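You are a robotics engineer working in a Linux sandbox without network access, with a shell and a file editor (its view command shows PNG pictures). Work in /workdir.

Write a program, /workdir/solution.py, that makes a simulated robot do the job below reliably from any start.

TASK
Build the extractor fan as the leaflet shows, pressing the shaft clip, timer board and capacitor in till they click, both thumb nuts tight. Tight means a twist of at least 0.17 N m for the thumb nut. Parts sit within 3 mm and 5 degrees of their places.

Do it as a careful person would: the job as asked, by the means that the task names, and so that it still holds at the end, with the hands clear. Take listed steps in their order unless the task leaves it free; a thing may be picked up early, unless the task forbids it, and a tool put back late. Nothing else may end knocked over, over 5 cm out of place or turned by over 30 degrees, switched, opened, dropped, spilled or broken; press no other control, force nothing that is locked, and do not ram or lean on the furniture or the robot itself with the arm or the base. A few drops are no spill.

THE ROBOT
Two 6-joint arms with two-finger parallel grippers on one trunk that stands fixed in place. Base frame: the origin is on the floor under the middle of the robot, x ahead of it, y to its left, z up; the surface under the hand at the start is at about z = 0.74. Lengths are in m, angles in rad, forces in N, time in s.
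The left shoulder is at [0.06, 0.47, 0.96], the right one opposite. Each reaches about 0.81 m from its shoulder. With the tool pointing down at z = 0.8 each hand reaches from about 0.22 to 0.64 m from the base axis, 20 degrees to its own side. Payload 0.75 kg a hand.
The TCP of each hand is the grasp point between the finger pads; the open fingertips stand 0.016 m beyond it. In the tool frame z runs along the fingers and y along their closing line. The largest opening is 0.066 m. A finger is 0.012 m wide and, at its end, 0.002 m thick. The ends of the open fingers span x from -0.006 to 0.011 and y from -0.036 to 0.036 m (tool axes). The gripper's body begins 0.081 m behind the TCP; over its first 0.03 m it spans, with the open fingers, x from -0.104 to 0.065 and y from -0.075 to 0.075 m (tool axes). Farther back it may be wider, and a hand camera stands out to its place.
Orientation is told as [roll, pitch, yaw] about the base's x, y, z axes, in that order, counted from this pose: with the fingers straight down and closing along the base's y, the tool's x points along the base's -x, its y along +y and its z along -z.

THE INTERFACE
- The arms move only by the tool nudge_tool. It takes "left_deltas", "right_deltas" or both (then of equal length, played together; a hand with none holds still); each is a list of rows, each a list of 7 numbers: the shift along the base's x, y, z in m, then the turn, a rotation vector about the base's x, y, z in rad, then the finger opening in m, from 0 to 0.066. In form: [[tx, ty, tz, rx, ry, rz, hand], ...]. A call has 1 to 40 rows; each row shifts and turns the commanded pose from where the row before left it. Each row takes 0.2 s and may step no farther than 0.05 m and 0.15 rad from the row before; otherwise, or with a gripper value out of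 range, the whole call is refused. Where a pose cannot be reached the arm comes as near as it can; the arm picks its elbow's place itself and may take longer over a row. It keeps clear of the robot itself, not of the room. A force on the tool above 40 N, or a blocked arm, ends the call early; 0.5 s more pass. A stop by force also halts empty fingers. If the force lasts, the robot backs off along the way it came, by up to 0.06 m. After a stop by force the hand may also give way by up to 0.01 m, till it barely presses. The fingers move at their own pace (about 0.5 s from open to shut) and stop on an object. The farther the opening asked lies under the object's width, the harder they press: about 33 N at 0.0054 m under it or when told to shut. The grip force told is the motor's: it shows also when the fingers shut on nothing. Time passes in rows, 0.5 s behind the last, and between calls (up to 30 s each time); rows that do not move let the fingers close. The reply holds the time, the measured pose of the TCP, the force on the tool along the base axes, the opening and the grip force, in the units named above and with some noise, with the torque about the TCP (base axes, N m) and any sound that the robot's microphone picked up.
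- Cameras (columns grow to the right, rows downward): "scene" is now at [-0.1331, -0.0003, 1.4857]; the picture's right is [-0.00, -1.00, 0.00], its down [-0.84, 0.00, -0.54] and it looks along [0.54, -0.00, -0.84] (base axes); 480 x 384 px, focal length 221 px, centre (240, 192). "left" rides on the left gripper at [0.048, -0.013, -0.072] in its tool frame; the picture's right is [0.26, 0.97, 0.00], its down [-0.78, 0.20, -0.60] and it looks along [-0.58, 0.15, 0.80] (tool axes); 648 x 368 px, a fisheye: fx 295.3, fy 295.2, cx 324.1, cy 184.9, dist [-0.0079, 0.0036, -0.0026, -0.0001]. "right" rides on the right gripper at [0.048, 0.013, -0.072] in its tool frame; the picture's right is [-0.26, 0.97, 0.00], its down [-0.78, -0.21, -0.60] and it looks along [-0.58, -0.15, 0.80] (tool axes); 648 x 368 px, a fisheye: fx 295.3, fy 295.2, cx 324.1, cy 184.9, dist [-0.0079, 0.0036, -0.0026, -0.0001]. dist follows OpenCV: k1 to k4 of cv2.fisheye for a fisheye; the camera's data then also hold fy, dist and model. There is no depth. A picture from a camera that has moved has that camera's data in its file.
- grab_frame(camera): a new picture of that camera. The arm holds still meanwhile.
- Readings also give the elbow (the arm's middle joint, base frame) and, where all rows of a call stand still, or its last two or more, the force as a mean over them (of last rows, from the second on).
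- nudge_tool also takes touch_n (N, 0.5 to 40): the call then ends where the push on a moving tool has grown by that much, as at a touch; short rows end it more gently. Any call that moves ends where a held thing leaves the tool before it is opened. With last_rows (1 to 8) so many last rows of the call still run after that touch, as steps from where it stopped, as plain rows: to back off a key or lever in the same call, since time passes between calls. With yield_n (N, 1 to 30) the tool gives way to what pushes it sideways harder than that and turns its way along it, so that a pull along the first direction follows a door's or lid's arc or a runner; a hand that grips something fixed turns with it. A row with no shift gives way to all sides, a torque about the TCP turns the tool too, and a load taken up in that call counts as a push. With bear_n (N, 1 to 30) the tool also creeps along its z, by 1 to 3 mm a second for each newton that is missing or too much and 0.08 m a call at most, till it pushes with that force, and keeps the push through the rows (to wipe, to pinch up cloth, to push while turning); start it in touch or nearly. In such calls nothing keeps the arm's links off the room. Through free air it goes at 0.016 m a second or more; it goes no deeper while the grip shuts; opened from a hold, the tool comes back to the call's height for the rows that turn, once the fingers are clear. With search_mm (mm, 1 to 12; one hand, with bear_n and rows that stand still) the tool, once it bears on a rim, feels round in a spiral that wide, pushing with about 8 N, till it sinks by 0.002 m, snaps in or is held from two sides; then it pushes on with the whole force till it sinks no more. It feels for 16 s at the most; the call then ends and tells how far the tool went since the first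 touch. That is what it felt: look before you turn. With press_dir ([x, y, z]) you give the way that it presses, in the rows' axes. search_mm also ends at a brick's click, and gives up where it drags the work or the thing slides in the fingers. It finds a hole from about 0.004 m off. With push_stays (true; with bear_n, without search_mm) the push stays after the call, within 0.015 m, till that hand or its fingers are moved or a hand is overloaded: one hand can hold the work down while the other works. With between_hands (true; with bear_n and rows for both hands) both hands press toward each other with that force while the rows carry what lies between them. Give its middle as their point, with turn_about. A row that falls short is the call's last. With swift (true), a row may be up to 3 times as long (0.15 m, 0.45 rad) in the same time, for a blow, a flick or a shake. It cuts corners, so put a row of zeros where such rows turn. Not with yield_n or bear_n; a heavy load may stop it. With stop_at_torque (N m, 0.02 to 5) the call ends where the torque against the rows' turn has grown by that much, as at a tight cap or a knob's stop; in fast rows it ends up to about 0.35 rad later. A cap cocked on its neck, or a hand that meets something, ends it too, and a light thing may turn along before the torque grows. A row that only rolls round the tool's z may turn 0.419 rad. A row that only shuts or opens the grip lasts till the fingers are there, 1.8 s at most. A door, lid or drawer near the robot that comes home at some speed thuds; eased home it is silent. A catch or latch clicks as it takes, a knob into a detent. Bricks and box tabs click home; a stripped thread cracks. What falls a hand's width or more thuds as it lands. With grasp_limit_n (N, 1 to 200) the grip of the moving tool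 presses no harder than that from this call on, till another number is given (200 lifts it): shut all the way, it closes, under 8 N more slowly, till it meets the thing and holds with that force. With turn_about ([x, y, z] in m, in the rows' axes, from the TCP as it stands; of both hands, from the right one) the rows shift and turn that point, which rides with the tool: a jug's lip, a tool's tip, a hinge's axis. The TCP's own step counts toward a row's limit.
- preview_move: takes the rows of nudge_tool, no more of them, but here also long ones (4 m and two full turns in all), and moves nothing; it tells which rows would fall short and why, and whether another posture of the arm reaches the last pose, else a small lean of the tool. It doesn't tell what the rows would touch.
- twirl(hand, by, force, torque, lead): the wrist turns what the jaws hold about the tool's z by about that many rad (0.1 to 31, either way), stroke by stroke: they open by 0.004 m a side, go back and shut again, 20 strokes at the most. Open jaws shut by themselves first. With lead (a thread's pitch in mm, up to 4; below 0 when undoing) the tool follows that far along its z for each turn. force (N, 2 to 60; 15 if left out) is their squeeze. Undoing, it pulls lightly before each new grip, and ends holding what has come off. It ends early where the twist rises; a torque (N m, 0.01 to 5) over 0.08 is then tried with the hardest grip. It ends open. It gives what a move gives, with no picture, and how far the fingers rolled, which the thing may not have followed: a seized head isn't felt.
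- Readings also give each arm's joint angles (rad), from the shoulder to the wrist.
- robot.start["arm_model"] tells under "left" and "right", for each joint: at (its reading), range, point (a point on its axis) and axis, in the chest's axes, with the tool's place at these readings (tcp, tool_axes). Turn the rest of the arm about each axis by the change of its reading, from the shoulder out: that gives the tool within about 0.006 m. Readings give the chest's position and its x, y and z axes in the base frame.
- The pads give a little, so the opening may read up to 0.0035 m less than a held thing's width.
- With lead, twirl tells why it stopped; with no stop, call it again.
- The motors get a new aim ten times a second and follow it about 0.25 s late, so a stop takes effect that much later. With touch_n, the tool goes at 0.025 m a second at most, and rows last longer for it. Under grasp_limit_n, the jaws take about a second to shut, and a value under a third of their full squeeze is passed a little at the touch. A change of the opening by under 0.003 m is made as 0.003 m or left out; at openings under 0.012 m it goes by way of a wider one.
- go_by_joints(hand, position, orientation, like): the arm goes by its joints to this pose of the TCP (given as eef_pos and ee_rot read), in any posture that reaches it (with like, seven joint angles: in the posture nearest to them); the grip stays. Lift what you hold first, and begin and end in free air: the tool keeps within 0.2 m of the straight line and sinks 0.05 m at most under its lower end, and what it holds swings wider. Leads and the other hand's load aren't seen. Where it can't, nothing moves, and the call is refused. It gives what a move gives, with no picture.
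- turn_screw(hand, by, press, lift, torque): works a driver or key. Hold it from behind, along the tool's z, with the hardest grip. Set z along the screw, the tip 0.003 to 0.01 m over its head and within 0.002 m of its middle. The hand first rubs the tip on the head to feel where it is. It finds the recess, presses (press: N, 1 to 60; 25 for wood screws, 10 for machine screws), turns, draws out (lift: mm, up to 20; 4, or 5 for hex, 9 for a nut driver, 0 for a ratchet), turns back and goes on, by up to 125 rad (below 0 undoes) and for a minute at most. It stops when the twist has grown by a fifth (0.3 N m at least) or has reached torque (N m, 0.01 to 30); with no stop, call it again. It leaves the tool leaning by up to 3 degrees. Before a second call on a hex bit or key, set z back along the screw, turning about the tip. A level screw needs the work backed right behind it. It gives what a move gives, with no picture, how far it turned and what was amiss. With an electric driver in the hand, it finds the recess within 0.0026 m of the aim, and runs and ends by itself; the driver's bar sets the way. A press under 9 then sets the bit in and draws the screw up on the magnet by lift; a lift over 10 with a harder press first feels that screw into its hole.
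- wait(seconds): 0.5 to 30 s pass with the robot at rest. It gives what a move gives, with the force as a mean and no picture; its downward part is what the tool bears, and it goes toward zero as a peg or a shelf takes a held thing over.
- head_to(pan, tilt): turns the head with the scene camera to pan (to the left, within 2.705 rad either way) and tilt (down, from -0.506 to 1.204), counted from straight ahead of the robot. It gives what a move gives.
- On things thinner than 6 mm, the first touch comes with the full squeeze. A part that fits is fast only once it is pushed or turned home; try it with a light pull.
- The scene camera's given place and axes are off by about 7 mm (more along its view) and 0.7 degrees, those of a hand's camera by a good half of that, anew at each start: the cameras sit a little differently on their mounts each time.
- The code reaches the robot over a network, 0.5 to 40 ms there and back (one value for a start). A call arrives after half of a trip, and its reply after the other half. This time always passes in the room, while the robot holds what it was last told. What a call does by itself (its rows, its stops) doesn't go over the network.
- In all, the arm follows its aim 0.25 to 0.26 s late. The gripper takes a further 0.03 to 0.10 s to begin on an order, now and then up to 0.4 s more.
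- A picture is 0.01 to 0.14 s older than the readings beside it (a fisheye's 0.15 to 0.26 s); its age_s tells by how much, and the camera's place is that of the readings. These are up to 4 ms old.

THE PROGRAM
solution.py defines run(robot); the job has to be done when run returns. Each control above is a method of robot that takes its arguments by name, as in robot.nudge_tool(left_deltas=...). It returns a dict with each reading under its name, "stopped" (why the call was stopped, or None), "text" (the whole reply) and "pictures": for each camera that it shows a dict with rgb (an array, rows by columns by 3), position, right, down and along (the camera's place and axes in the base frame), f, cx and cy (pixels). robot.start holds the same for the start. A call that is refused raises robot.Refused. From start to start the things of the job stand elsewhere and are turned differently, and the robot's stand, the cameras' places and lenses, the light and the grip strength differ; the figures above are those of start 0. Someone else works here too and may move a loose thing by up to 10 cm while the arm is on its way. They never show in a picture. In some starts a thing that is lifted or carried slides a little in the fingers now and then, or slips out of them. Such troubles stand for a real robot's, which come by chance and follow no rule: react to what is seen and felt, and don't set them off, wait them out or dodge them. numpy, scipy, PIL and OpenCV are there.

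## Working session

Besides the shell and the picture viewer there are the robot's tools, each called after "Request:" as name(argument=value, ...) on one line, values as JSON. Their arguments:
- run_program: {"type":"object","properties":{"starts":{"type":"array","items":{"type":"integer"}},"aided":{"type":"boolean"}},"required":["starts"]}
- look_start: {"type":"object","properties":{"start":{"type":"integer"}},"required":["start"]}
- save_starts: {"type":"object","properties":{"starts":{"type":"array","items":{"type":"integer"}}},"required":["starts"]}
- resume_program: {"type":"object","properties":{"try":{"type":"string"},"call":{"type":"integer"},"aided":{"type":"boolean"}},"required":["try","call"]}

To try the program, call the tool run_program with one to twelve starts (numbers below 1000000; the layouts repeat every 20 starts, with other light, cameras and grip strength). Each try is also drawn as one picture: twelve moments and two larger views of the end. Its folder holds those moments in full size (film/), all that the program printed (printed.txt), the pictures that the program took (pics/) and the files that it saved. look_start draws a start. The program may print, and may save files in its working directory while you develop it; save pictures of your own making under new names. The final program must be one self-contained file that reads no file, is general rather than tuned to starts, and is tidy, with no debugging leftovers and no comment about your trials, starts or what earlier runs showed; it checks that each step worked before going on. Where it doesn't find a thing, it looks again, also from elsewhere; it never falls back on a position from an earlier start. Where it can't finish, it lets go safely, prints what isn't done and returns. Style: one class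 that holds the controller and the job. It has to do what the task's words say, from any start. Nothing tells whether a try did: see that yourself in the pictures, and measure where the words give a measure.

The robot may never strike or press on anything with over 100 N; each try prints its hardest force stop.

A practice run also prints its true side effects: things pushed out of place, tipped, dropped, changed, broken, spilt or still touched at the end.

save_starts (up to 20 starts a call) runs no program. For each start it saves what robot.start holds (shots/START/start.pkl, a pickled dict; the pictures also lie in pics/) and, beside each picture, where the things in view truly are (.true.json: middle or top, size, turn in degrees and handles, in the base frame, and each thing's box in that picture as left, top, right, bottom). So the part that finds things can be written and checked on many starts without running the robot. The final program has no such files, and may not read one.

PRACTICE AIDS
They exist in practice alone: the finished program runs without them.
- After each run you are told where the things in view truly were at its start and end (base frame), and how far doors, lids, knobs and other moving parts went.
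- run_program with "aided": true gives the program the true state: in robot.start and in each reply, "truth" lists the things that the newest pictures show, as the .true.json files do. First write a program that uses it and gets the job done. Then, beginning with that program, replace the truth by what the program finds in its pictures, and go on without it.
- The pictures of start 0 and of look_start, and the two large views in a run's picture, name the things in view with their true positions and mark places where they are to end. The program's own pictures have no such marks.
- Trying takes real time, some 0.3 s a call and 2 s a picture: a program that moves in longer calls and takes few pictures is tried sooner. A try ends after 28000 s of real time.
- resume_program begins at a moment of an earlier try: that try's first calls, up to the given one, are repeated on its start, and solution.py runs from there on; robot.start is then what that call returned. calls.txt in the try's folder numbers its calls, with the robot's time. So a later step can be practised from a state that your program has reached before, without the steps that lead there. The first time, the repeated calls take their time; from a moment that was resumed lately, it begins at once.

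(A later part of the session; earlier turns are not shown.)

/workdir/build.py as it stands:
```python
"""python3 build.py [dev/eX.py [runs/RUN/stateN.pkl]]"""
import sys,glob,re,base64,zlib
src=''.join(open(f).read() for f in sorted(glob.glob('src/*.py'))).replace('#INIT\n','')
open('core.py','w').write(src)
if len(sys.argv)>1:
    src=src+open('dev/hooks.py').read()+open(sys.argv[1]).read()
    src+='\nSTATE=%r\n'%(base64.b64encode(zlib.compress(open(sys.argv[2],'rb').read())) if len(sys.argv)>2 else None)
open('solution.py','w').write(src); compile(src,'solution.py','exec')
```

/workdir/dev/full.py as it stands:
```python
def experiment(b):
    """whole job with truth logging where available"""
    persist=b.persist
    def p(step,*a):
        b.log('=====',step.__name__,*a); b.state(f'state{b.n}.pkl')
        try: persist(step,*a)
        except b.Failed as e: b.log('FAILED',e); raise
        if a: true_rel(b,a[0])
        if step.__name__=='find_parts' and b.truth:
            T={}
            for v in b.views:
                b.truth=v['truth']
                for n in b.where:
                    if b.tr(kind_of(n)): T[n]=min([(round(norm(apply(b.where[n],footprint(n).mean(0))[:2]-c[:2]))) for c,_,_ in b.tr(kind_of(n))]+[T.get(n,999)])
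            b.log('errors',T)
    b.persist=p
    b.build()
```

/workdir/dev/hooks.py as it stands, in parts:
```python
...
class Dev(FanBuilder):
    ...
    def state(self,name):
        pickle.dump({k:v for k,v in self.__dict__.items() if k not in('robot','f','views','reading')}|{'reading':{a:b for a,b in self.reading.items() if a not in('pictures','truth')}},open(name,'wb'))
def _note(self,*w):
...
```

```bash
cd /workdir && cat src/d_robot.py src/dd_survey.py
```

```text
class FanBuilder:
    """Drives both arms, keeps track of the parts and builds the fan."""

    class Failed(Exception):
        """A step did not work."""

    class Lost(Failed):
        """The named thing is not where it should be."""

    def __init__(self, robot):
        self.robot = robot
        self.reading = dict(robot.start)
        self.chain = {hand: self.read_chain(hand) for hand in HANDS}
        self.zero = {hand: np.zeros(6) for hand in HANDS}
        self.mount = {hand: self.read_mount(hand) for hand in HANDS}
        self.mount_error = {hand: np.zeros(6) for hand in HANDS}
        self.aim = {hand: pose(self.read_pose(hand)[:3, 3]) @ TOOL_DOWN for hand in HANDS}
        self.opening = {hand: OPEN for hand in HANDS}
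        self.lag = {hand: np.array([[0, -6, 2, 0, -20, 0], [5.5, 13, 7, 2.5, 2.5, 5]]).T / 1000 for hand in HANDS}
        self.lag_doubt = {hand: np.tile(np.diag([0.01, 0.003]) ** 2, (6, 1, 1)) for hand in HANDS}
        self.sightings = []
        self.housing_moves = 0
        self.sounds = ""
        self.where = {}
        self.fitted = []
        self.held = {hand: None for hand in HANDS}
#INIT

    # ------------------------------------------------------------ kinematics

    def read_chain(self, hand):
        arm = self.reading["arm_model"][hand]
        chest = np.eye(4)
        chest[:3, :3] = np.transpose(self.reading["chest axes"])
        chest[:3, 3] = np.multiply(self.reading["chest position"], 1000)
        tool = pose(np.multiply(arm["tcp"], 1000), Rotation.from_matrix(np.transpose(arm["tool_axes"])).as_rotvec())
        axes = np.array(arm["axis"])[JOINTS] @ chest[:3, :3].T
        return {"at": np.array(arm["at"])[JOINTS], "range": np.array(arm["range"])[JOINTS], "tool": chest @ tool,
                "points": apply(chest, np.array(arm["point"])[JOINTS] * 1000), "axes": axes / norm(axes, axis=1)[:, None]}

    def read_pose(self, hand):
        turn = Rotation.from_euler("xyz", self.reading[hand + "_ee_rot"]).as_rotvec()
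        return pose(np.multiply(self.reading[hand + "_eef_pos"], 1000), turn) @ TOOL_DOWN

    def read_mount(self, hand):
        picture = self.reading["pictures"][hand]
        turn = Rotation.from_matrix(np.transpose([picture[key] for key in ("right", "down", "along")])).as_rotvec()
        return inv(self.read_pose(hand)) @ pose(np.multiply(picture["position"], 1000), turn)

    def forward(self, hand, joints):
        """The tool pose at these joint angles, and its Jacobian."""
        chain = self.chain[hand]
        moved, points, axes = np.eye(4), np.empty((6, 3)), np.empty((6, 3))
        for i, angle in enumerate(joints - chain["at"]):
            points[i], axes[i] = apply(moved, chain["points"][i]), moved[:3, :3] @ chain["axes"][i]
            step = pose(turn=axes[i] * angle)
            step[:3, 3] = points[i] - step[:3, :3] @ points[i]
            moved = step @ moved
        tool = moved @ chain["tool"]
        return tool, np.vstack([np.cross(axes, tool[:3, 3] - points).T, axes.T])

    def solve(self, hand, target, joints):
        """Joint angles near the given ones for a tool pose, and by how much they miss it."""
        weights = np.array([1, 1, 1, 200, 200, 200])
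        low, high = self.chain[hand]["range"].T
        for _ in range(30):
            tool, jacobian = self.forward(hand, joints)
            miss = np.r_[target[:3, 3] - tool[:3, 3], cv2.Rodrigues(target[:3, :3] @ tool[:3, :3].T)[0][:, 0]] * weights
            if norm(miss) < 0.02:
                break
            jacobian = jacobian * weights[:, None]
            step = np.linalg.solve(jacobian.T @ jacobian + 20 * np.eye(6), jacobian.T @ miss)
            joints = np.clip(joints + step * min(1, 0.4 / np.abs(step).max()), low + 0.01, high - 0.01)
        return joints, norm(miss)

    def joints(self, hand):
        """The joint angles as the motors tell them."""
        return self.solve(hand, self.read_pose(hand), np.array(self.reading[hand + "_joint angles"])[JOINTS])[0]

    def tool(self, hand):
        """Where the tool truly is."""
        return self.forward(hand, self.joints(hand) + self.zero[hand])[0]

    def width(self, hand):
        return self.reading[hand + "_width"] * 1000

    # ------------------------------------------------------------ motion

    def call(self, control, **arguments):
        try:
            reply = getattr(self.robot, control)(**arguments)
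        except self.robot.Refused as refusal:
            raise self.Failed(f"{control} was refused: {refusal}") from refusal
        self.reading.update(reply)
        self.sounds += " ".join(text for text in reply["text"].split("\n") if text.startswith("heard"))
        return reply

    def resync(self, hand):
        """Takes up the commanded pose again after the robot has changed it by itself."""
        self.aim[hand] = self.forward(hand, self.joints(hand) + self.lag[hand][:, 0])[0]
        self.lag_doubt[hand][:, 0, 0] += 0.02 ** 2

    def send(self, hand, aims, **options):
        """Commands these poses one after the other; tells whether all of them were played."""
        rows, last = [], self.aim[hand]
        for aim in aims:
            shift, turn = (aim[:3, 3] - last[:3, 3]) / 1000, turn_of(aim @ inv(last))
            pieces = int(max(norm(shift) / 0.049, norm(turn) / 0.148)) + 1
            rows += [[*map(float, np.r_[shift, turn] / pieces), self.opening[hand] / 1000]] * pieces
            last = aim
        self.aim[hand] = last
        rows += [[0.0] * 6 + [self.opening[hand] / 1000]] * 2
        for first in range(0, len(rows), 40):
            reply = self.call("nudge_tool", **{hand + "_deltas": rows[first:first + 40]}, **options)
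            if reply["stopped"] or "out of reach" in reply["text"]:
                self.resync(hand)
                if self.held[hand] and "left the tool" in str(reply["stopped"]):
                    self.lose(hand)
                return False
        return True

    def drive(self, hand, course, loads=None, learn=True):
        """Follows true joint angles, leading each joint by its sag and friction and by the load it is to exert."""
        start = last = self.joints(hand) + self.zero[hand]
        side, aims = np.zeros(6), []
        for i, joints in enumerate(course):
            side = np.clip(side + (joints - last) / 0.0012, -1, 1)
            asked = joints - self.zero[hand] + self.lag[hand][:, 0] + self.lag[hand][:, 1] * side
            if loads is not None:
                asked = asked + self.forward(hand, joints)[1].T @ loads[i] / STIFFNESS
            aims.append(self.forward(hand, asked)[0])
            last = joints
        done = self.send(hand, aims)
        if done and learn:
            self.learn_lag(hand, asked, side, self.joints(hand) + self.zero[hand] - start)
        return done

    def learn_lag(self, hand, asked, side, travel):
        """A Kalman step on each joint's sag and friction."""
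        behind = asked - self.joints(hand)
        for i in range(6):
            doubt = self.lag_doubt[hand][i]
            doubt += np.diag([0.0007 ** 2 + (0.012 * norm(travel[:3])) ** 2, 0.0003 ** 2])
            way = side[i] if abs(side[i]) == 1 else np.sign(travel[i]) * (abs(travel[i]) > 0.004)
            if way:
                row = np.array([1, way])
                gain = doubt @ row / (row @ doubt @ row + 0.002 ** 2)
                self.lag[hand][i] += gain * (behind[i] - row @ self.lag[hand][i])
                self.lag[hand][i, 1] = np.clip(self.lag[hand][i, 1], 0.001, 0.04)
                doubt -= np.outer(gain, row @ doubt)

    def course(self, hand, targets):
        joints, course = self.joints(hand) + self.zero[hand], []
        for target in targets:
            joints = self.solve(hand, target, joints)[0]
            course.append(joints)
        return course

    def move(self, hand, target, pace=25.0, learn=True):
        """A straight move at so many mm a row."""
        return self.drive(hand, self.course(hand, straight(self.tool(hand), target, pace)), learn=learn)

    def settle(self, hand, target, slack=0.5, tries=6, point=(0, 0, TIP)):
        """Corrects till the given point of the tool is within slack of where the target pose puts it."""
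        for _ in range(tries):
            tool = self.tool(hand)
            miss = apply(target, point) - apply(tool, point)
            if norm(miss * (1, 1, 0.6)) < slack and norm(turn_of(target @ inv(tool))) < 0.012 + 0.01 * slack:
                return True
            self.move(hand, target)
        return False

    def travel(self, hand, target, gap=25.0):
        """Goes up, across by the joints and down to the target, clear of everything known."""
        heights, skin = widened(self.heights(), 14), np.vstack([finger_skin(self.opening[hand])[::3], HAND_SKIN])
        if self.held[hand]:
            name, hold = self.held[hand]
            skin = np.vstack([skin, apply(hold, footprint(name))])
        for _ in range(3):
            start = self.tool(hand)
            begin, end = postures(hand, np.array([within_reach(hand, start), within_reach(hand, target)]))[0]
            count = int(max(norm(target[:3, 3] - start[:3, 3]) / 30, np.abs(end - begin).max() / 0.11)) + 2
            across = [self.forward(hand, joints)[0] for joints in np.linspace(begin, end, count)]
            level = max(tool[2, 3] + gap - headroom(heights, apply(tool, skin)) for tool in across)
            across = [within_reach(hand, raised(tool, max(level, z) - tool[2, 3]))
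                      for tool, z in zip(across, np.linspace(start[2, 3], target[2, 3], count))]
            if self.drive(hand, self.course(hand, straight(start, across[0], 15) + across[1:]
                                            + straight(across[-1], target, 15))):
                return
        raise self.Failed("the arm did not get through")

    def press(self, hand, target, force, rows=3, before=0.0):
        """Aims at the target and bears down on what is in the way, from one force to another."""
        joints = self.course(hand, [target])[0]
        loads = [np.array([0, 0, -f, 0, 0, 0]) for f in np.linspace(before, force, rows + 1)[1:]]
        return self.drive(hand, [joints] * rows, loads, learn=False)

    def grip(self, hand, opening, force=None):
        self.opening[hand] = float(np.clip(opening, 0, OPEN))
        self.send(hand, [self.aim[hand]], **({} if force is None else {"grasp_limit_n": force}))
        return self.width(hand)

    # ------------------------------------------------------------ seeing and calibrating

    def look(self, hand):
        picture = self.call("grab_frame", camera=hand)["pictures"][hand]
        view = {"hand": hand, "rgb": picture["rgb"], "features": features(picture["rgb"]), "joints": self.joints(hand),
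                "lens": (picture["f"], picture["fy"], picture["cx"], picture["cy"], *picture["dist"]),
                "fingers": fingers(self.width(hand)), "width": self.width(hand)}
        view["tints"], view["shown"] = tints(self.locate_view(view))
        return view

    def camera(self, hand, joints, zero, error):
        tool = self.forward(hand, joints + zero)[0]
        return tool, tool @ pose(error[:3]) @ self.mount[hand] @ pose(turn=error[3:])

    def locate_view(self, view):
        hand = view["hand"]
        view["tool"], view["camera"] = self.camera(hand, view["joints"], self.zero[hand], self.mount_error[hand])
        return view

    def sight_housing(self, view, sigma, tries):
        """Measures the camera against the housing and keeps that for the calibration."""
        axes = pose(self.where["housing"][:3, 3] + (0, 0, 50))
        found = fit(view, SHAPES["housing"], self.where["housing"], sigma, axes, tries=tries)
        if found["match"] < 0.5 or found["found"] < 70:
            return False
        spread = inv(found["information"] * 2 + np.diag([0.01] * 3 + [100] * 3)) + np.diag([0.15] * 3 + [0.001] * 3) ** 2
        self.sightings.append({"hand": view["hand"], "joints": view["joints"], "stand": self.housing_moves,
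                               "seen": inv(view["camera"]) @ found["place"], "root": np.linalg.cholesky(inv(spread)).T})
        self.calibrate()
        return True

    def calibrate(self):
        """Finds the joints' zeros, the cameras' seats and the housing's places that fit all sightings."""
        stands = sorted({s["stand"] for s in self.sightings})
        spread = np.tile([0.02, 0.006, 0.006, 0.035, 0.03, 0.04, 2.5, 2.5, 2.5, 0.006, 0.006, 0.006], 2)
        guess = [np.r_[self.zero[hand], self.mount_error[hand]] for hand in HANDS]
        for stand in stands:
            s = next(s for s in self.sightings if s["stand"] == stand)
            hand = s["hand"]
            place = self.camera(hand, s["joints"], self.zero[hand], self.mount_error[hand])[1] @ s["seen"]
            guess.append([place[0, 3], place[1, 3], yaw_of(place)])

        def misses(x):
            out = [x[:24] / spread]
            for s in self.sightings:
                own = x[12 * HANDS.index(s["hand"]):][:12]
                seen = self.camera(s["hand"], s["joints"], own[:6], own[6:])[1] @ s["seen"]
                true = flat(*x[24 + 3 * stands.index(s["stand"]):][:3])
                shift = apply(seen, (0, 0, 50)) - apply(true, (0, 0, 50))
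                out.append(s["root"] @ np.r_[shift, cv2.Rodrigues(seen[:3, :3] @ true[:3, :3].T)[0][:, 0]])
            return np.concatenate(out)

        scale = np.r_[spread, [5, 5, 0.05] * len(stands)]
        x = least_squares(misses, np.concatenate(guess), x_scale=scale, loss="soft_l1", f_scale=2, max_nfev=15).x
        for i, hand in enumerate(HANDS):
            self.zero[hand], self.mount_error[hand] = x[12 * i:12 * i + 6], x[12 * i + 6:12 * i + 12]
        self.put("housing", flat(*x[-3:]))
        errors = norm(misses(x)[24:].reshape(-1, 6), axis=1)
        if errors.max() > 7 and sum(s["hand"] == self.sightings[errors.argmax()]["hand"] for s in self.sightings) > 4:
            del self.sightings[errors.argmax()]
            return self.calibrate()
        return errors


    # ------------------------------------------------------------ finding things

    def vantage(self, hand, point, turn, lean, distance):
        """The reachable tool pose that shows a point most nearly from the wished side, slope and distance."""
        choices = corners(turn * np.linspace(1, 0, 5), lean + np.arange(0, 1.05, 0.15), distance * 1.2 ** np.arange(6))
        choices = choices[np.argsort(norm((choices - (turn, lean, distance)) / (0.5, 0.25, 80), axis=1))]
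        tools = np.array([tool_at(point, bearing(hand, point) + side, slope) @ pose((0.33 * far - 48, 0, 72 - 0.94 * far))
                          for side, slope, far in choices])
        heights, skin = widened(self.heights(), 20), np.vstack([finger_skin(OPEN)[::3], HAND_SKIN])
        for tool in tools[strain(hand, tools) < 2]:
            points = apply(tool, skin)
            if headroom(heights, points) > 25 and points[:, 2].min() > TABLE + 110:
                return tool
        return None

    def look_from(self, hand, tool):
        self.park(OTHER[hand])
        if not self.held[hand]:
            self.opening[hand] = OPEN
        self.travel(hand, tool)
        return self.look(hand)

    def survey(self, hand, turn=0.0):
        """Pictures of one side of the table."""
        side = 1 if hand == "left" else -1
        return [self.look_from(hand, within_reach(hand, tool_at((x, side * y, 1040), turn, lean))) for x, y, lean in SURVEY]

    def study_housing(self, hand, sides):
        """Calibrates an arm by looking at the housing from several sides."""
        been = []
        for turn, lean in sides:
            tool = self.vantage(hand, self.where["housing"][:3, 3] + (0, 0, 40), turn, lean, 210)
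            if tool is None or any(np.allclose(tool, other) for other in been):
                continue
            been.append(tool)
            rough = sum(s["hand"] == hand and s["stand"] == self.housing_moves for s in self.sightings) < 3
            seen = self.sight_housing(self.look_from(hand, tool), (12, 12, 6, 3, 3, 4) if rough else (3, 3, 3, 1, 1, 1), 3000 if rough else 600)
            self.note("study", hand, turn, lean, seen)

    def detect(self, views, name, slack=1.0):
        """Searches the pictures for a part, leaving out what is known; gives its place or None."""
        kind, masks = kind_of(name), []
        for view in views:
            masks.append(view["shown"].copy())
            for other, place in self.where.items():
                if other not in (name, "holder") and {name, other} != {"flap", "board"}:
                    masks[-1] &= ~silhouette(view, apply(place, footprint(other)))
        best, best_merit = None, 0.0
        for spot, contrast in likely_spots(views, masks, *LOOKS[kind]):
            if contrast < best_merit / 2:
                break
            patch = spot + np.vstack([circle(LOOKS[kind][1]), circle(LOOKS[kind][1] / 2)])
            worth = [sample(mask.astype(np.float32), project(v["lens"], apply(inv(v["camera"]), patch))).mean()
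                     - norm(spot - v["camera"][:3, 3]) / 1200 for v, mask in zip(views, masks)]
            chosen = [views[i] for i in np.argsort(worth)[::-1][:2] if worth[i] > max(max(worth) - 0.25, 0)]
            if not chosen:
                continue
            sigma = np.array([6 + LOOKS[kind][1] / 12] * 2 + [1, 0.5, 0.5, 0]) * slack + (0, 0, 0, 0, 0, 12)
            fits = [self.match(chosen[0], name, place, sigma) for place in stances(name, *spot[:2])]
            fits = [max(fits, key=lambda f: f["found"] * f["match"])]
            fits += [self.match(view, name, fits[0]["place"], sigma * (0.6, 0.6, 1, 1, 1, 0.2)) for view in chosen[1:]]
            match = np.mean([f["match"] for f in fits])
            self.note("candidate", name, spot[:2], contrast, [round(float(f["match"]), 2) for f in fits])
            if fits[0]["match"] > 0.4 and match > 0.35 and match * contrast > best_merit:
                best, best_merit = fits[0]["place"], match * contrast
        return best

    def match(self, view, name, place, sigma, tries=600):
        axes = pose(apply(place, footprint(name).mean(0)))
        return fit(view, SHAPES[kind_of(name)], place, np.array(sigma, float), axes, self.blockers(view, name), tries)

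    def face(self, views, name):
        """Turns a part's place round if its marked face shows on the other side; tells how sure that is."""
        turn, points, normal, weights, bias = MARKS[name]
        evidence = 0.0
        for view in views:
            found = self.match(view, name, self.where[name], (5, 5, 1, 0.5, 0.5, 2))
            for sign, place in ((1, found["place"]), (-1, found["place"] @ turn)):
                sight = apply(inv(place), view["camera"][:3, 3]) - points.mean(0)
                pixels = project(view["lens"], apply(inv(view["camera"]) @ place, points))
                if found["match"] > 0.45 and sight @ normal > 0.3 * norm(sight) \
                        and in_sight(view, apply(place, points), self.blockers(view, name)).all():
                    marked = np.clip(np.median(sample(view["tints"], pixels), 0) @ weights + bias, -1, 1)
                    self.note("face", name, sign, marked, sight @ normal / norm(sight))
                    evidence += sign * marked
        if evidence < 0:
            self.where[name] = self.where[name] @ turn
        return abs(evidence)

    def orient(self, views, name):
        """Makes sure which way round a part lies, looking at it from the side if the pictures leave a doubt."""
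        views, point = list(views), apply(self.where[name], MARKS[name][1].mean(0))
        hand = min(HANDS, key=lambda h: span(h, point))
        normal = self.where[name][:3, :3] @ MARKS[name][2]
        turn = wrap(2 * (np.arctan2(normal[1], normal[0]) - bearing(hand, point))) / 2
        for side, lean in ((turn, 0.35), (turn - np.copysign(np.pi, turn), 0.35), (turn, 0.6), (0, 0)):
            if self.face(views, name) > 1.4:
                return
            tool = self.vantage(hand, point, side, lean, 170)
            if tool is not None:
                views.append(self.look_from(hand, tool))
        if self.face(views, name) < 0.3:
            raise self.Failed(f"it can't be seen which way round the {name} lies")

    def find_parts(self):
        """Looks the table over, calibrates both arms on the housing and finds every part."""
        views = []
        for turn in (0.0, 0.7, -0.7):
            views += self.survey("left", turn) + self.survey("right", turn)
            if "housing" not in self.where:
                place = self.detect(views, "housing", 3.0)
                if place is None:
                    continue
                self.put("housing", flat(*place[:2, 3], yaw_of(place)))
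                for hand in HANDS:
                    self.study_housing(hand, SIDES)
                for view in views:
                    self.sight_housing(self.locate_view(view), (3, 3, 3, 1, 1, 1), 600)
            for name in PARTS:
                place = None if name in self.where else self.detect([self.locate_view(view) for view in views], name)
                if place is not None:
                    self.put(name, place)
            if all(name in self.where for name in PARTS):
                break
        else:
            raise self.Failed("not found: " + ", ".join(name for name in PARTS if name not in self.where))
        self.place_holder()
        for name in MARKS:
            self.orient(views, name)

    def place_holder(self):
        """The holder lies between the flap and the board, which stand in it."""
        flap, board = self.where["flap"][:2, 3], self.where["board"][:2, 3]
        yaw = np.arctan2(*(board - flap)[::-1]) - np.pi / 2
        self.where["holder"] = flat(*(flap + board) / 2, yaw)
        if abs(wrap(yaw_of(self.where["flap"]) - yaw)) > np.pi / 2:
            self.where["flap"] = self.where["flap"] @ pose(turn=(0, 0, np.pi))

    def find_again(self, name):
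        """Looks for a thing that is not where it was: first round about, then all over the table."""
        last, views = self.where[name], []
        point = np.r_[apply(last, footprint(name).mean(0))[:2], TABLE]
        hand = min(HANDS, key=lambda h: span(h, point))
        looks = [lambda turn=turn: [self.look_from(hand, tool) for tool in [self.vantage(hand, point, turn, 0, 300)] if tool is not None]
                 for turn in (0, 0.9, -0.9)] + [lambda h=h: self.survey(h) for h in (hand, OTHER[hand])]
        for look in looks:
            views += look()
            place = self.detect(views, name) if views else None
            if place is not None:
                self.note("found again", name, place[:3, 3] - last[:3, 3])
                self.put(name, place)
                if name in MARKS:
                    self.orient(views, name)
                return
        raise self.Failed(f"the {name} can't be found")
```

```bash
cd /workdir && cat src/de_plan.py src/e_handle.py
```

```text
    # ------------------------------------------------------------ planning

    def heights(self, *without, things=None):
        things = self.where if things is None else things
        return relief([(flat(0, 0), PLATFORM + LEAFLET)] + [(place, SHAPES[kind_of(name)]["solids"])
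                                                            for name, place in things.items() if name not in without])

    def maps(self, *without, things=None):
        return margins(self.heights(*without, things=things))

    def options(self, hand, name, place, maps, grips, room=14.0, lean_cost=2.0):
        """For each grasp of a part at a place: the least cost and the tool pose that has it."""
        tools = equivalents(name, place)[None] @ np.array([grip[0] for grip in grips])[:, None]
        level = np.abs(tools[..., 2, 1]) < 0.14
        costs = np.full(level.shape, np.inf)
        if level.any():
            costs[level] = effort(hand, tools[level]) + lean_cost * lean_of(tools[level]) ** 2
        least, chosen = np.full(len(grips), np.inf), tools[:, 0].copy()
        for i in np.flatnonzero(np.isfinite(costs.min(1))):
            skin = finger_skin(min(OPEN, grips[i][1] + room))
            for k in np.argsort(costs[i]):
                if costs[i, k] >= least[i]:
                    break
                tight, roomy, wide = (headroom(heights, apply(tools[i, k], points))
                                      for heights, points in zip(maps, (skin, skin, HAND_SKIN)))
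                cost = costs[i, k] + (np.inf if tight < 0.3 or wide < 4 else (roomy < 0.3) + 0.5 * (wide < 15))
                if cost < least[i]:
                    least[i], chosen[i] = cost, tools[i, k]
        return least + [grip[2] for grip in grips], chosen

    def rate(self, name, place, maps, *terms):
        """The cost of every grasp of a part at a place, the left hand's first."""
        return np.concatenate([self.options(hand, name, place, maps, grasps(name), *terms)[0] for hand in HANDS])

    def rate_seat(self, name, seat, maps):
        return self.rate(name, seat, maps, 8.0, 12.0 if HANDLING[kind_of(name)][3] > 2 else 4.0)

    def route(self, name, goal, seated):
        """The first leg of the best way to the goal, by regrasping on the table if need be.

        It gives the hand, the grasp, the place to go to and whether that is the goal."""
        maps, places = self.maps(name), [self.where[name], goal]
        costs = [self.rate(name, places[0], maps), self.rate_seat(name, goal, maps) if seated else self.rate(name, goal, maps)]
        if not np.isfinite(costs[0].min() + costs[1].min()):
            raise self.Failed(f"no hand gets at the {name} or at its place")
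        if (costs[0] + costs[1]).min() > costs[0].min() + costs[1].min() + RELAY_COST:
            places += free_places(name, self.heights(name))
            costs += [self.rate(name, place, maps) + 0.2 for place in places[2:]]
        costs, spots = np.array(costs), np.array([place[:2, 3] for place in places])
        legs = np.array([(cost + costs).min(1) + norm(spots - spot, axis=1) / 600 for cost, spot in zip(costs, spots)])
        totals, before = dijkstra(legs + RELAY_COST, indices=0, return_predecessors=True)
        if not np.isfinite(totals[1]):
            raise self.Failed(f"there is no way to carry the {name}")
        first = 1
        while before[first] != 0:
            first = before[first]
        side, grip = divmod((costs[0] + costs[first]).argmin(), len(grasps(name)))
        self.note("route", name, HANDS[side], grip, totals[1], places[first][:3, 3], first == 1)
        return HANDS[side], grasps(name)[grip], places[first], first == 1

    def best_rest(self, name, heights, grips=None, hands=HANDS):
        """The free place to which a part is most easily brought with one of these grasps."""
        maps, places = margins(heights), free_places(name, heights)
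        if grips is None:
            grips, start = grasps(name), self.where[name]
            lifts = self.rate(name, start, self.maps(name))
        else:
            lifts, start = 0.0, self.tool(hands[0])
        costs = [(lifts + np.concatenate([self.options(hand, name, place, maps, grips)[0] for hand in hands])).min()
                 + norm(place[:2, 3] - start[:2, 3]) / 600 for place in places]
        if not np.isfinite(min(costs, default=np.inf)):
            raise self.Failed(f"there is no room to put the {name} down")
        return places[np.argmin(costs)]

    def nut_work(self, name, stands):
        """For each place of the housing, turning hand and brace of the other hand: the cost of tightening a nut."""
        studs, holds = stands @ pose(SEATS[name][0]), stands[:, None] @ braces(name)
        costs = []
        for hand, side in zip(HANDS, (1, -1)):
            turning = np.min([effort(hand, studs @ tool_at((0, 0, 15), heading)) for heading in (0, 2.1, 4.2)], 0)
            apart = side * (studs[:, None, 1, 3] - holds[..., 1, 3] + HAND_LENGTH * holds[..., 1, 2])
            costs.append(2 * turning[:, None] + effort(OTHER[hand], holds) + np.where(apart > 110, 0, np.inf))
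        return np.stack(costs, 1)

    def rough_costs(self, name, goals, lean_cost):
        """The cost of carrying a part to each of many goals, by the arms' reach alone."""
        grips = grasps(name)
        picks = self.rate(name, self.where[name], self.maps(things={})).reshape(2, -1)
        turns = equivalents(name, np.eye(4))[::max(1, HANDLING[kind_of(name)][3] // 3)]
        upright = [i for i, grip in enumerate(grips) if lean_of(grip[0]) < 0.1][:4]
        direct, best = np.full((2, len(goals)), np.inf)
        for hand, pick in zip(HANDS, picks):
            for i in {*upright, *[i for i in np.argsort(pick)[:3 if len(turns) > 2 else 10] if np.isfinite(pick[i])]}:
                cost = effort(hand, goals[:, None] @ (turns @ grips[i][0])).min(1) + lean_cost * lean_of(grips[i][0]) ** 2
                direct, best = np.minimum(direct, pick[i] + cost), np.minimum(best, cost)
        return np.minimum(direct, best + min(picks.min(), 9) + 2 * RELAY_COST) if rests(name, 0, 0) else direct

    def crowded(self, name, stands):
        """For each place of the housing: whether this thing lies in its way."""
        points = apply(self.where[name], footprint(name))[:, :2]
        points = cv2.convexHull(points.astype(np.float32))[:, 0]
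        points = np.vstack([points, (points + np.roll(points, 1, 0)) / 2, points.mean(0)])
        own = (points - stands[:, None, :2, 3]) @ stands[:, :2, :2]
        return (np.abs(own - (0, 11.5)) < (90 + 18, 86.5 + 18)).all(2).any(1)

    def judge_stand(self, stand):
        """The cost of the job with the housing at this place, and the parts that have to make way first."""
        things, total, in_way = {**self.where, "housing": stand}, 0.0, []
        for name in SEATS:
            maps = self.maps(name, things=things)
            pick, seat = self.rate(name, things.pop(name), maps), self.rate_seat(name, stand @ pose(SEATS[name][0]), maps)
            moved = stand is not self.where["housing"]
            if not np.isfinite(pick.min()) and not np.isfinite(self.rate(name, self.where[name], self.maps(name, "housing", things=things)).min()):
                pick = self.rate(name, self.where[name], self.maps(things={}))
            elif moved and (self.crowded(name, stand[None])[0] or not np.isfinite(pick.min())):
                in_way.append(name)
                pick = self.rate(name, self.where[name], self.maps(name)) + 2 * RELAY_COST
            total += min((pick + seat).min(), pick.min() + seat.min() + 2 * RELAY_COST if rests(name, 0, 0) else np.inf)
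            if name in CLICKING + ("mount",):
                total += min(self.options(hand, name, stand @ pose(SEATS[name][0]), maps, tampers(name), 0.0, 12.0)[0].min()
                             for hand in HANDS)
            if not np.isfinite(total):
                break
        return total + sum(self.nut_work(name, stand[None]).min() for name in NUTS), in_way

    def choose_stand(self):
        """The best place for the housing, and the parts that have to make way for it."""
        here, maps = self.where["housing"], self.maps("housing")
        stands = np.array([flat(*spot) for spot in corners(range(295, 500, 20), range(-240, 361, 30), np.arange(24) * np.pi / 12)])
        costs = sum(self.crowded(name, stands) * (2 * RELAY_COST if name not in ("flap", "board", "holder") else 1e3)
                    for name in self.where if name != "housing") + norm(stands[:, :2, 3] - here[:2, 3], axis=1) / 600
        costs += 1e3 * ((stands @ np.c_[footprint("housing"), np.ones(len(footprint("housing")))].T)[:, 0].min(1) < 200)
        for name in ("flap", "board", *NUTS, "housing", "cover", "motor", "capacitor", "filter"):
            stands, costs = stands[costs < 1e3], costs[costs < 1e3]
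            if name in NUTS:
                costs += self.nut_work(name, stands).min((1, 2))
            else:
                goals = stands if name == "housing" else stands @ pose(SEATS[name][0])
                costs += self.rough_costs(name, goals, 2.0 if name == "housing" else 4.0) * (4 if name == "motor" else 1)
        choices, lifts = [(*self.judge_stand(here), here)], self.rate("housing", here, maps)
        while len(choices) < 40 and costs.min(initial=1e3) < 1e3 and (len(choices) < 12 or min(c[0] for c in choices) > 1e3):
            stand = stands[costs.argmin()]
            costs[np.abs(stands - stand)[:, :2].max(1)[:, [0, 3]].dot((1 / 0.3, 1 / 35)) < 1] = np.inf
            total, in_way = self.judge_stand(stand)
            drops = self.rate("housing", stand, self.maps("housing", *in_way))
            carry = min((lifts + drops).min(), lifts.min() + drops.min() + 4 * RELAY_COST)
            choices.append((total + carry + 2 * RELAY_COST, in_way, stand))
        total, in_way, stand = min(choices, key=lambda choice: choice[0])
        self.note("stand", stand[:2, 3], np.degrees(yaw_of(stand)), in_way, total, np.array([c[0] for c in choices]))
        if not np.isfinite(total):
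            raise self.Failed("there is no place for the housing at which the hands can fit every part")
        return stand, in_way

    # ------------------------------------------------------------ keeping track

    def blockers(self, view, *without):
        things = [(place, SHAPES[kind_of(name)]["solids"]) for name, place in self.where.items()
                  if name not in without and norm(place[:2, 3] - view["camera"][:2, 3]) < 350]
        held = self.held[view["hand"]]
        if held and held[0] not in without:
            things.append((view["tool"] @ held[1], SHAPES[kind_of(held[0])]["solids"]))
        return things

    def seat(self, name):
        """Where a part belongs; one that goes onto another goes where the top of that was seen."""
        point = np.array(SEATS[name][0], float)
        base = {"impeller": "motor", "clip": "impeller", "filter": "ring"}.get(name)
        if base in self.fitted:
            point[:2] = apply(inv(self.where["housing"]) @ self.where[base], (0, 0, footprint(base)[:, 2].max()))[:2]
        return self.where["housing"] @ pose(point)

    def put(self, name, place):
        """Notes where a part is; what is fitted goes along with the housing."""
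        if name == "housing" and name in self.where:
            for other in self.fitted:
                self.where[other] = place @ inv(self.where[name]) @ self.where[other]
        self.where[name] = place

    def spot(self, view, name, sigma, least=0.4):
        """Measures a part that lies near its known place; tells whether it is there."""
        found = self.match(view, name, self.where[name], sigma)
        self.note("spot", name, found)
        if found["match"] > least:
            self.put(name, found["place"])
        return found["match"] > least

    def spot_housing(self, view, sigma):
        """Measures the housing, by its cover once that is on; tells whether it is there."""
        if "cover" not in self.fitted:
            return self.spot(view, "housing", sigma)
        before = self.where["cover"]
        seen = self.spot(view, "cover", sigma)
        change, self.where["cover"] = self.where["cover"] @ inv(before), before
        self.put("housing", change @ self.where["housing"])
        return seen

    def lose(self, hand):
        """Notes that a part has left the hand."""
        name, hold = self.held[hand]
        self.where[name], self.held[hand] = flat(*(self.tool(hand) @ hold)[:2, 3]), None
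        raise self.Lost(name)

    def check_hold(self, hand, view):
        """Measures how the part lies in the fingers."""
        name, hold = self.held[hand]
        fits = []
        for sigma, tries in (((3, 1, 2, 2, 4, 4) if name == "housing" else (1.5, 0.6, 1.5, 1, 3, 1), 600), ((4, 1.5, 4, 8, 15, 15), 3000)):
            fits.append(fit(view, SHAPES[kind_of(name)], view["tool"] @ hold, np.array(sigma, float),
                            view["tool"] @ pose((2, 0, 9)), self.blockers(view, name), tries))
            self.note("hold", name, fits[-1])
            if fits[-1]["match"] > 0.55:
                break
        found = fits[-1] if fits[-1]["match"] > max(0.45, fits[0]["match"] + 0.12) else fits[0]
        width = HANDLING[kind_of(name)][0]
        if found["match"] > 0.3 and (width < 5 or self.width(hand) > width / 3):
            self.held[hand] = name, inv(view["tool"]) @ found["place"]
        elif width < 5 or self.width(hand) < width / 3:
            self.lose(hand)

    # ------------------------------------------------------------ handling

    def park(self, hand):
        target = tool_at((300, 540 if hand == "left" else -540, 960), 0)
        if norm(self.tool(hand)[:3, 3] - target[:3, 3]) > 40:
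            self.travel(hand, target)

    def load(self, hand):
        return self.reading[hand + "_mean force"][2]

    def gap(self, hand, target):
        return self.tool(hand)[2, 3] - target[2, 3]

    def lower(self, hand, target, force=5.0, step=4.0):
        """Goes down toward the target till something bears that force; tells how far above it the tool stays."""
        free, gaps = self.load(hand), [np.inf, np.inf, self.gap(hand, target)]
        while gaps[-1] > 0.3 and gaps[-3] - gaps[-1] > 0.3 and self.load(hand) - free < force:
            self.move(hand, raised(target, max(gaps[-1] - step, -1)), 1.5, learn=False)
            gaps.append(self.gap(hand, target))
            self.note("lower", self.tool(hand)[:3, 3] - target[:3, 3], self.reading[hand + "_mean force"])
        return gaps[-1]

    def bear(self, hand, target, force):
        """Presses down ever harder, following what gives way, till a click; tells how far above the target it ends."""
        level, self.sounds = 0.0, ""
        for _ in range(12):
            before, level, gap = level, min(level + 6, force), self.gap(hand, target)
            self.press(hand, raised(target, gap), level, 3, before)
            self.note("bear", level, self.tool(hand)[:3, 3] - target[:3, 3], self.reading[hand + "_mean force"])
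            if "snap" in self.sounds or gap < -3 or (before == force and gap - self.gap(hand, target) < 0.3):
                break
        gap = self.gap(hand, target)
        self.press(hand, self.tool(hand), 1, 2, level)
        return gap

    def pick(self, hand, name, grip):
        """Takes a part, looking at it on the way, and lifts it a little."""
        tool = self.options(hand, name, self.where[name], self.maps(name), [grip])[1][0]
        hold = inv(tool) @ self.where[name]
        rise = apply(self.where[name], footprint(name))[:, 2].max() + 6 - apply(tool, (7, 0, TIP))[2]
        slant = 1.3 if name in ("flap", "board") else 0.3
        if not self.spot(self.look_from(hand, within_reach(hand, raised(tool, rise + 18))), name, (6, 6, 1, slant, slant, 4)):
            raise self.Lost(name)
        self.opening[hand] = min(OPEN, grip[1] + 14)
        self.settle(hand, raised(self.where[name] @ inv(hold), rise), 1.0, 3)
        if not self.spot(self.look(hand), name, (1.5, 1.5, 1, 0.3, 0.3, 1), 0.3):
            raise self.Lost(name)
        tool = self.where[name] @ inv(hold)
        self.move(hand, raised(tool, 3), 6)
        self.settle(hand, tool, 0.6, 4)
        self.grip(hand, 0, HANDLING[kind_of(name)][2])
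        self.held[hand] = name, inv(self.tool(hand)) @ self.where.pop(name)
        self.note("grip", name, self.width(hand), self.reading[hand + "_finger_force"], twist_of(inv(tool) @ self.tool(hand)))
        self.move(hand, within_reach(hand, raised(self.tool(hand), 30)), 6)
        self.check_hold(hand, self.look(hand))

    def release(self, hand):
        name, hold = self.held[hand]
        self.where[name], self.held[hand] = self.tool(hand) @ hold, None
        self.grip(hand, self.width(hand) + 9)
        self.move(hand, within_reach(hand, raised(self.tool(hand), 35)), 8)

    def actual_grasp(self, hand):
        return inv(self.held[hand][1]), self.width(hand), 0.0

    def posed(self, hand, place):
        """The best of the like places for the part in the hand; None if the hand gets at none of them."""
        name, hold = self.held[hand]
        cost, tool = self.options(hand, name, place, self.maps(), [self.actual_grasp(hand)], 8.0)
        if np.isfinite(cost[0]):
            return tool[0] @ hold
        self.note("no clear pose", name)
        return None if rests(name, 0, 0) else place

    def set_down(self, hand, place=None):
        """Puts the held part on the table: at this place if the hand gets there, else at a free one."""
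        name = self.held[hand][0]
        place = None if place is None else self.posed(hand, place)
        if place is None:
            place = self.posed(hand, self.best_rest(name, self.heights(), [self.actual_grasp(hand)], [hand]))
        self.travel(hand, within_reach(hand, raised(place, 24) @ inv(self.held[hand][1])))
        self.check_hold(hand, self.look(hand))
        tool = place @ inv(self.held[hand][1])
        self.settle(hand, raised(tool, 4), 1.0, 3)
        self.lower(hand, raised(tool, -3), 7 if name == "housing" else 3, 3)
        self.release(hand)
        self.where[name] = place

    def make_way(self, name):
        """Moves a neighbour aside if no hand gets at the part otherwise."""
        place = self.where[name]
        if np.isfinite(self.rate(name, place, self.maps(name)).min()):
            return
        for other in sorted(self.where, key=lambda n: norm(self.where[n][:2, 3] - place[:2, 3])):
            if other not in (name, "housing", "holder", "flap", "board", *self.fitted) \
                    and np.isfinite(self.rate(name, place, self.maps(name, other)).min()):
                return self.put_aside(other, flat(*place[:2, 3]), [drum(170, 0, 5)])

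    def put_aside(self, name, place, solids):
        """Moves a part off the ground that these solids cover."""
        rest = self.best_rest(name, np.maximum(self.heights(name), relief([(place, solids)])))
        self.set_down(self.bring(name, rest, False), rest)

    def bring(self, name, goal, seated):
        """Takes a part, regrasping it as needed, till a hand holds it in a way fit for the goal; gives that hand."""
        self.make_way(name)
        for _ in range(6):
            hand, grip, place, final = self.route(name, goal, seated)
            if final and name == "cover" and seated:
                self.preview_seat(hand, grip)
            self.pick(hand, name, grip)
            if final and self.posed(hand, goal) is not None:
                return hand
            self.set_down(hand, None if final else place)
        raise self.Failed(f"the {name} could not be brought near")
```

```bash
cd /workdir && cat src/f_job.py; python3 build.py dev/full.py
```

```text
    # ------------------------------------------------------------ the job

    def place_housing(self):
        """Brings the housing to where the hands get at all its seats."""
        for _ in range(3):
            stand, in_way = self.choose_stand()
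            if stand is self.where["housing"]:
                return
            for name in in_way:
                self.put_aside(name, stand, SHAPES["housing"]["solids"])
            self.set_down(self.bring("housing", stand, False), stand)
            self.housing_moves += 1
            for hand in HANDS:
                self.study_housing(hand, SIDES[:5])
            if not any(s["stand"] == self.housing_moves for s in self.sightings):
                raise self.Lost("housing")
            if np.isfinite(self.judge_stand(self.where["housing"])[0]):
                return
        raise self.Failed("the housing could not be brought within reach")

    def preview_seat(self, hand, grip):
        """Measures the housing from where the hand will be with the cover, which then hides it."""
        tool = self.options(hand, "cover", self.seat("cover"), self.maps("cover"), [grip], 8.0)[1][0]
        if not self.spot_housing(self.look_from(hand, within_reach(hand, raised(tool, 45))), (4, 4, 1, 0.3, 0.3, 2)):
            raise self.Lost("housing")

    def insert(self, hand, name):
        """Lowers the held part into its seat, feeling round if it lands on the edge; gives the tool's pose there."""
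        point, entry, _ = SEATS[name]
        turn = inv(self.seat(name)) @ self.posed(hand, self.seat(name))

        def target(height, shift=np.zeros(3)):
            return pose(shift + (0, 0, height)) @ self.seat(name) @ turn @ inv(self.held[hand][1])

        self.travel(hand, within_reach(hand, target(max(entry + 24, 76 - point[2]))))
        for sigma in ((4, 4, 1, 0.3, 0.3, 2), (1, 1, 0.5, 0.2, 0.2, 0.5)):
            view = self.look(hand)
            self.check_hold(hand, view)
            if name != "cover" and not self.spot_housing(view, sigma):
                raise self.Lost("housing")
            self.settle(hand, target(entry + 12), 1.0, 2)
            self.settle(hand, target(entry + 4), 0.4, 5, self.held[hand][1][:3, 3])
        for shift in PECKS:
            if shift.any():
                self.move(hand, raised(self.tool(hand), 4), 2)
                self.settle(hand, target(entry + 3, shift), 0.4, 4, self.held[hand][1][:3, 3])
            gap = self.lower(hand, target(-2, shift)) - 2
            if gap > entry - 3.5 and not shift.any():
                gap = self.bear(hand, target(0), 10)
            self.note("inserted", name, shift, gap)
            if gap < entry - 3.5:
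                return target(0, shift)
        raise self.Failed(f"the {name} does not go into its seat")

    def tamp(self, name, force):
        """Presses a part home with the fingertips; gives the hand that did it."""
        plans = [self.options(hand, name, self.seat(name), self.maps(name), tampers(name), 0.0, 12.0) for hand in HANDS]
        side, way = divmod(np.argmin([costs for costs, _ in plans]), len(tampers(name)))
        hand, tool = HANDS[side], inv(self.where["housing"]) @ plans[side][1][way]
        view = self.look_from(hand, within_reach(hand, raised(self.where["housing"] @ tool, max(30, 105 - tool[2, 3]))))
        if not self.spot_housing(view, (3, 3, 1, 0.3, 0.3, 2)):
            raise self.Lost("housing")
        tool = self.where["housing"] @ tool
        self.grip(hand, tampers(name)[way][1], 200)
        self.settle(hand, raised(tool, 9), 0.5)
        self.lower(hand, raised(tool, -2), 4, 3)
        gap = self.bear(hand, tool, force)
        self.note("tamped", name, gap, self.sounds)
        self.move(hand, within_reach(hand, raised(self.tool(hand), 35)), 8)
        return hand

    def misfit(self, hand, name):
        """Looks at a fitted part; tells how far it is off, as a share of what is allowed."""
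        self.grip(hand, OPEN)
        view = self.look(hand)
        self.spot_housing(view, (2, 2, 1, 0.3, 0.3, 1))
        if not self.spot(view, name, (2, 2, 2, 1.5, 1.5, 1.5), 0.25):
            return np.inf
        error = inv(self.where["housing"] @ pose(SEATS[name][0])) @ self.where[name]
        self.note("seated", name, error[:3, 3], np.degrees(tilt_of(error)))
        return max(norm(error[:3, 3]) / 3, np.degrees(tilt_of(error)) / 5)

    def install(self, name):
        """Fetches a part, puts it into its seat, presses it home and checks it."""
        hand = next((h for h in HANDS if self.held[h]), None) or self.bring(name, self.seat(name), True)
        gap = self.bear(hand, self.insert(hand, name), SEATS[name][2])
        clicked = "snap" in self.sounds
        self.note("pressed", name, gap, self.sounds)
        self.release(hand)
        self.fitted.append(name)
        if name == "mount" or (name in CLICKING and not clicked):
            hand = self.tamp(name, 31 if name in CLICKING else 20)
            clicked = "snap" in self.sounds
        self.note("misfit", name, self.misfit(hand, name), clicked)

    def brace(self, name):
        """Lets one hand hold the cover down; gives the other, which is to turn this nut."""
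        costs, maps = self.nut_work(name, self.where["housing"][None])[0], self.maps()
        tools = self.where["housing"] @ braces(name)
        costs += [0 if headroom(maps[1], apply(raised(tool, 5), finger_skin(0))) > 0 and headroom(maps[2], apply(tool, HAND_SKIN)) > 6
                  else np.inf for tool in tools]
        if not np.isfinite(costs.min()):
            raise self.Failed(f"the hands don't get at {name} together")
        side, way = divmod(costs.argmin(), len(tools))
        hand = HANDS[1 - side]
        if not self.spot_housing(self.look_from(hand, within_reach(hand, raised(tools[way], 35))), (4, 4, 1, 0.3, 0.3, 2)):
            raise self.Lost("housing")
        tool = self.where["housing"] @ braces(name)[way]
        self.note("brace", hand, costs.min(), braces(name)[way][:3, 3], lean_of(tool))
        self.grip(hand, 0, 200)
        self.settle(hand, raised(tool, 10), 1.5, 3)
        self.lower(hand, raised(tool, -3), 4, 3)
        self.press(hand, self.tool(hand), 11)
        return OTHER[hand]

    def twist(self, hand, count):
        """The mean torque about the upright with which the hand is held back."""
        readings = [self.reading[hand + "_torque"][2]]
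        readings += [self.call("wait", seconds=0.5)[hand + "_torque"][2] for _ in range(count - 1)]
        return np.mean(readings)

    def tighten(self, name):
        """Screws a thumb nut down, stroke by stroke, till it is tight."""
        hand, turned, free = self.brace(name), 0.0, []

        def over(spin, height=0.0):
            point = self.seat(name)[:3, 3] + (0, 0, 19 + height - min(turned * PITCH / (2 * np.pi), 4.8))
            return tool_at(point, bearing(hand, point) + spin)

        def roll(start, end, learn):
            spins = np.linspace(start, end, 2 + int(abs(end - start) / 0.14))[1:]
            self.drive(hand, self.course(hand, [over(spin) for spin in spins]), learn=learn)

        self.opening[hand] = OPEN
        self.travel(hand, over(STROKE, 36))
        self.spot_housing(self.look(hand), (3, 3, 1, 0.3, 0.3, 1.5))
        self.opening[hand] = 38.0
        self.settle(hand, over(STROKE, 14), 1.0, 3)
        net = 0.0
        while net < TIGHT and turned < 80:
            self.settle(hand, over(STROKE), 0.5, 4)
            if self.grip(hand, 0, 200) < 15:
                raise self.Failed(f"{name} is not on its stud")
            spin = STROKE
            while net < TIGHT and spin > 0.01 - STROKE:
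                step = min(np.clip((TIGHT + 0.02 - net) / 0.25, 0.15, 1.1), spin + STROKE)
                roll(spin, spin - step, False)
                spin, turned = spin - step, turned + step
                twist = self.twist(hand, 1 if net < 0.06 else 4)
                net = twist - np.median(free or [twist])
                free += [twist] * (len(free) < 12)
                self.note("turn", name, turned, spin, twist, net, self.width(hand), self.reading[hand + "_mean force"])
            self.grip(hand, 38)
            if net < TIGHT:
                roll(spin, STROKE, True)
        for each in (hand, OTHER[hand]):
            self.move(each, within_reach(each, raised(self.tool(each), 40)), 8)
        if net < TIGHT:
            raise self.Failed(f"{name} does not get tight")

    def persist(self, step, *arguments):
        """Does a step; looks for whatever goes astray in it and tries again."""
        for _ in range(5):
            try:
                return step(*arguments)
            except self.Lost as lost:
                self.note("LOST", lost.args[0])
                self.find_again(lost.args[0])
        raise self.Failed("things keep going astray")

    def withdraw(self):
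        """Puts down what is still held and takes both hands away."""
        for hand in HANDS:
            try:
                if self.held[hand]:
                    self.set_down(hand)
                self.park(hand)
            except self.Failed as reason:
                print(f"The {hand} hand could not withdraw: {reason}")

    def build(self):
        steps = [("finding the parts", self.find_parts), ("placing the housing", self.place_housing),
                 *[(f"fitting the {name}", self.install, name) for name in SEATS],
                 *[(f"tightening the {name}", self.tighten, name) for name in NUTS]]
        for number, (_, *step) in enumerate(steps):
            try:
                self.persist(*step)
            except self.Failed as reason:
                print(f"Stopped, as {reason}. Not done: {', '.join(label for label, *_ in steps[number:])}.")
                break
        else:
            print("The fan is built.")
        self.withdraw()
```

Request:
run_program(starts=[0], aided=true)

```text
start 0: the program ran to its end; ended at 0 s after 0 calls; force stops 0; side effects: none; picture: runs/018_start0/film.png
truly, at the start (base frame, m): fan housing middle [0.628, 0.126, 0.782], turned 81.0 degrees; draught flap middle [0.514, -0.051, 0.781], turned -96.0 degrees; rubber motor mount middle [0.423, 0.221, 0.748], turned -94.0 degrees; fan motor middle [0.38, 0.08, 0.763], turned 76.0 degrees; blue impeller middle [0.449, 0.456, 0.75], turned -55.0 degrees; grey inlet ring middle [0.617, 0.58, 0.747], turned -163.0 degrees; round lint filter middle [0.344, -0.171, 0.747], turned 98.0 degrees; grille cover middle [0.612, -0.231, 0.76], turned -12.0 degrees; red shaft clip middle [0.434, 0.374, 0.746], turned -164.0 degrees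; timer board middle [0.555, -0.055, 0.779], turned 174.0 degrees; capacitor middle [0.43, -0.06, 0.752], turned 105.0 degrees; thumb nut middle [0.507, 0.338, 0.747], turned -108.0 degrees; thumb nut middle [0.453, 0.126, 0.747], turned 91.0 degrees; small slotted holder middle [0.536, -0.053, 0.756], turned -96.0 degrees
truly, at the end (base frame, m): fan housing middle [0.628, 0.126, 0.782], turned 81.0 degrees; draught flap middle [0.514, -0.051, 0.781], turned -96.0 degrees; rubber motor mount middle [0.423, 0.221, 0.748], turned -94.0 degrees; fan motor middle [0.38, 0.08, 0.763], turned 76.0 degrees; blue impeller middle [0.449, 0.456, 0.75], turned -55.0 degrees; grey inlet ring middle [0.617, 0.58, 0.747], turned -163.0 degrees; round lint filter middle [0.344, -0.171, 0.747], turned 98.0 degrees; grille cover middle [0.612, -0.231, 0.76], turned -12.0 degrees; red shaft clip middle [0.434, 0.374, 0.746], turned -164.0 degrees; timer board middle [0.555, -0.055, 0.779], turned 174.0 degrees; capacitor middle [0.43, -0.06, 0.752], turned 105.0 degrees; thumb nut middle [0.507, 0.338, 0.747], turned -108.0 degrees; thumb nut middle [0.453, 0.126, 0.747], turned 91.0 degrees; small slotted holder middle [0.536, -0.053, 0.756], turned -96.0 degrees
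EXC ('pictures','truth')}},open(name,'wb'))
    ~~~~~~~~~~~^^^^^^^^^^^^^^^^^^^^^^^^^^^^^^^^^^^^^^^^^^^^^^^^^^^^^^^^^^^^^^^^^^^^^^^^^^^^^^^^^^^^^^^^^^^^^^^^^^^^^^^^^^^^^^^^^^^^^^^^^^^^^^^^^^^^^^^^^^^^^^^^^^^^^^^^^^^^^^^^^^^^^^^^^^^^^^^^^^^^^
AttributeError: Can't get local object 'experiment.<locals>.p'
```

```bash
cd /workdir && sed -i "s/if k not in('robot','f','views','reading')/if k not in('robot','f','views','reading','persist')/" dev/hooks.py && python3 build.py dev/full.py
```

```text
(no output)
```

Request:
run_program(starts=[0], aided=true)

```text
start 0: the program ran to its end; ended at 1565 s after 868 calls; force stops 0; side effects: none; picture: runs/019_start0/film.png
truly, at the start (base frame, m): fan housing middle [0.628, 0.126, 0.782], turned 81.0 degrees; draught flap middle [0.514, -0.051, 0.781], turned -96.0 degrees; rubber motor mount middle [0.423, 0.221, 0.748], turned -94.0 degrees; fan motor middle [0.38, 0.08, 0.763], turned 76.0 degrees; blue impeller middle [0.449, 0.456, 0.75], turned -55.0 degrees; grey inlet ring middle [0.617, 0.58, 0.747], turned -163.0 degrees; round lint filter middle [0.344, -0.171, 0.747], turned 98.0 degrees; grille cover middle [0.612, -0.231, 0.76], turned -12.0 degrees; red shaft clip middle [0.434, 0.374, 0.746], turned -164.0 degrees; timer board middle [0.555, -0.055, 0.779], turned 174.0 degrees; capacitor middle [0.43, -0.06, 0.752], turned 105.0 degrees; thumb nut middle [0.507, 0.338, 0.747], turned -108.0 degrees; thumb nut middle [0.453, 0.126, 0.747], turned 91.0 degrees; small slotted holder middle [0.536, -0.053, 0.756], turned -96.0 degrees
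truly, at the end (base frame, m): fan housing middle [0.277, 0.026, 0.782], turned -99.0 degrees; grey inlet ring middle [0.268, 0.05, 0.797], turned 115.0 degrees; round lint filter middle [0.269, 0.05, 0.8], turned 149.0 degrees; grille cover middle [0.265, 0.028, 0.806], turned 81.0 degrees; capacitor middle [0.282, -0.036, 0.771], turned -133.0 degrees; thumb nut middle [0.217, 0.111, 0.824], turned -170.0 degrees; thumb nut middle [0.313, -0.056, 0.819], turned -11.0 degrees
Stopped, as nut 1 is not on its stud. Not done: tightening the nut 1, tightening the nut 2.
```

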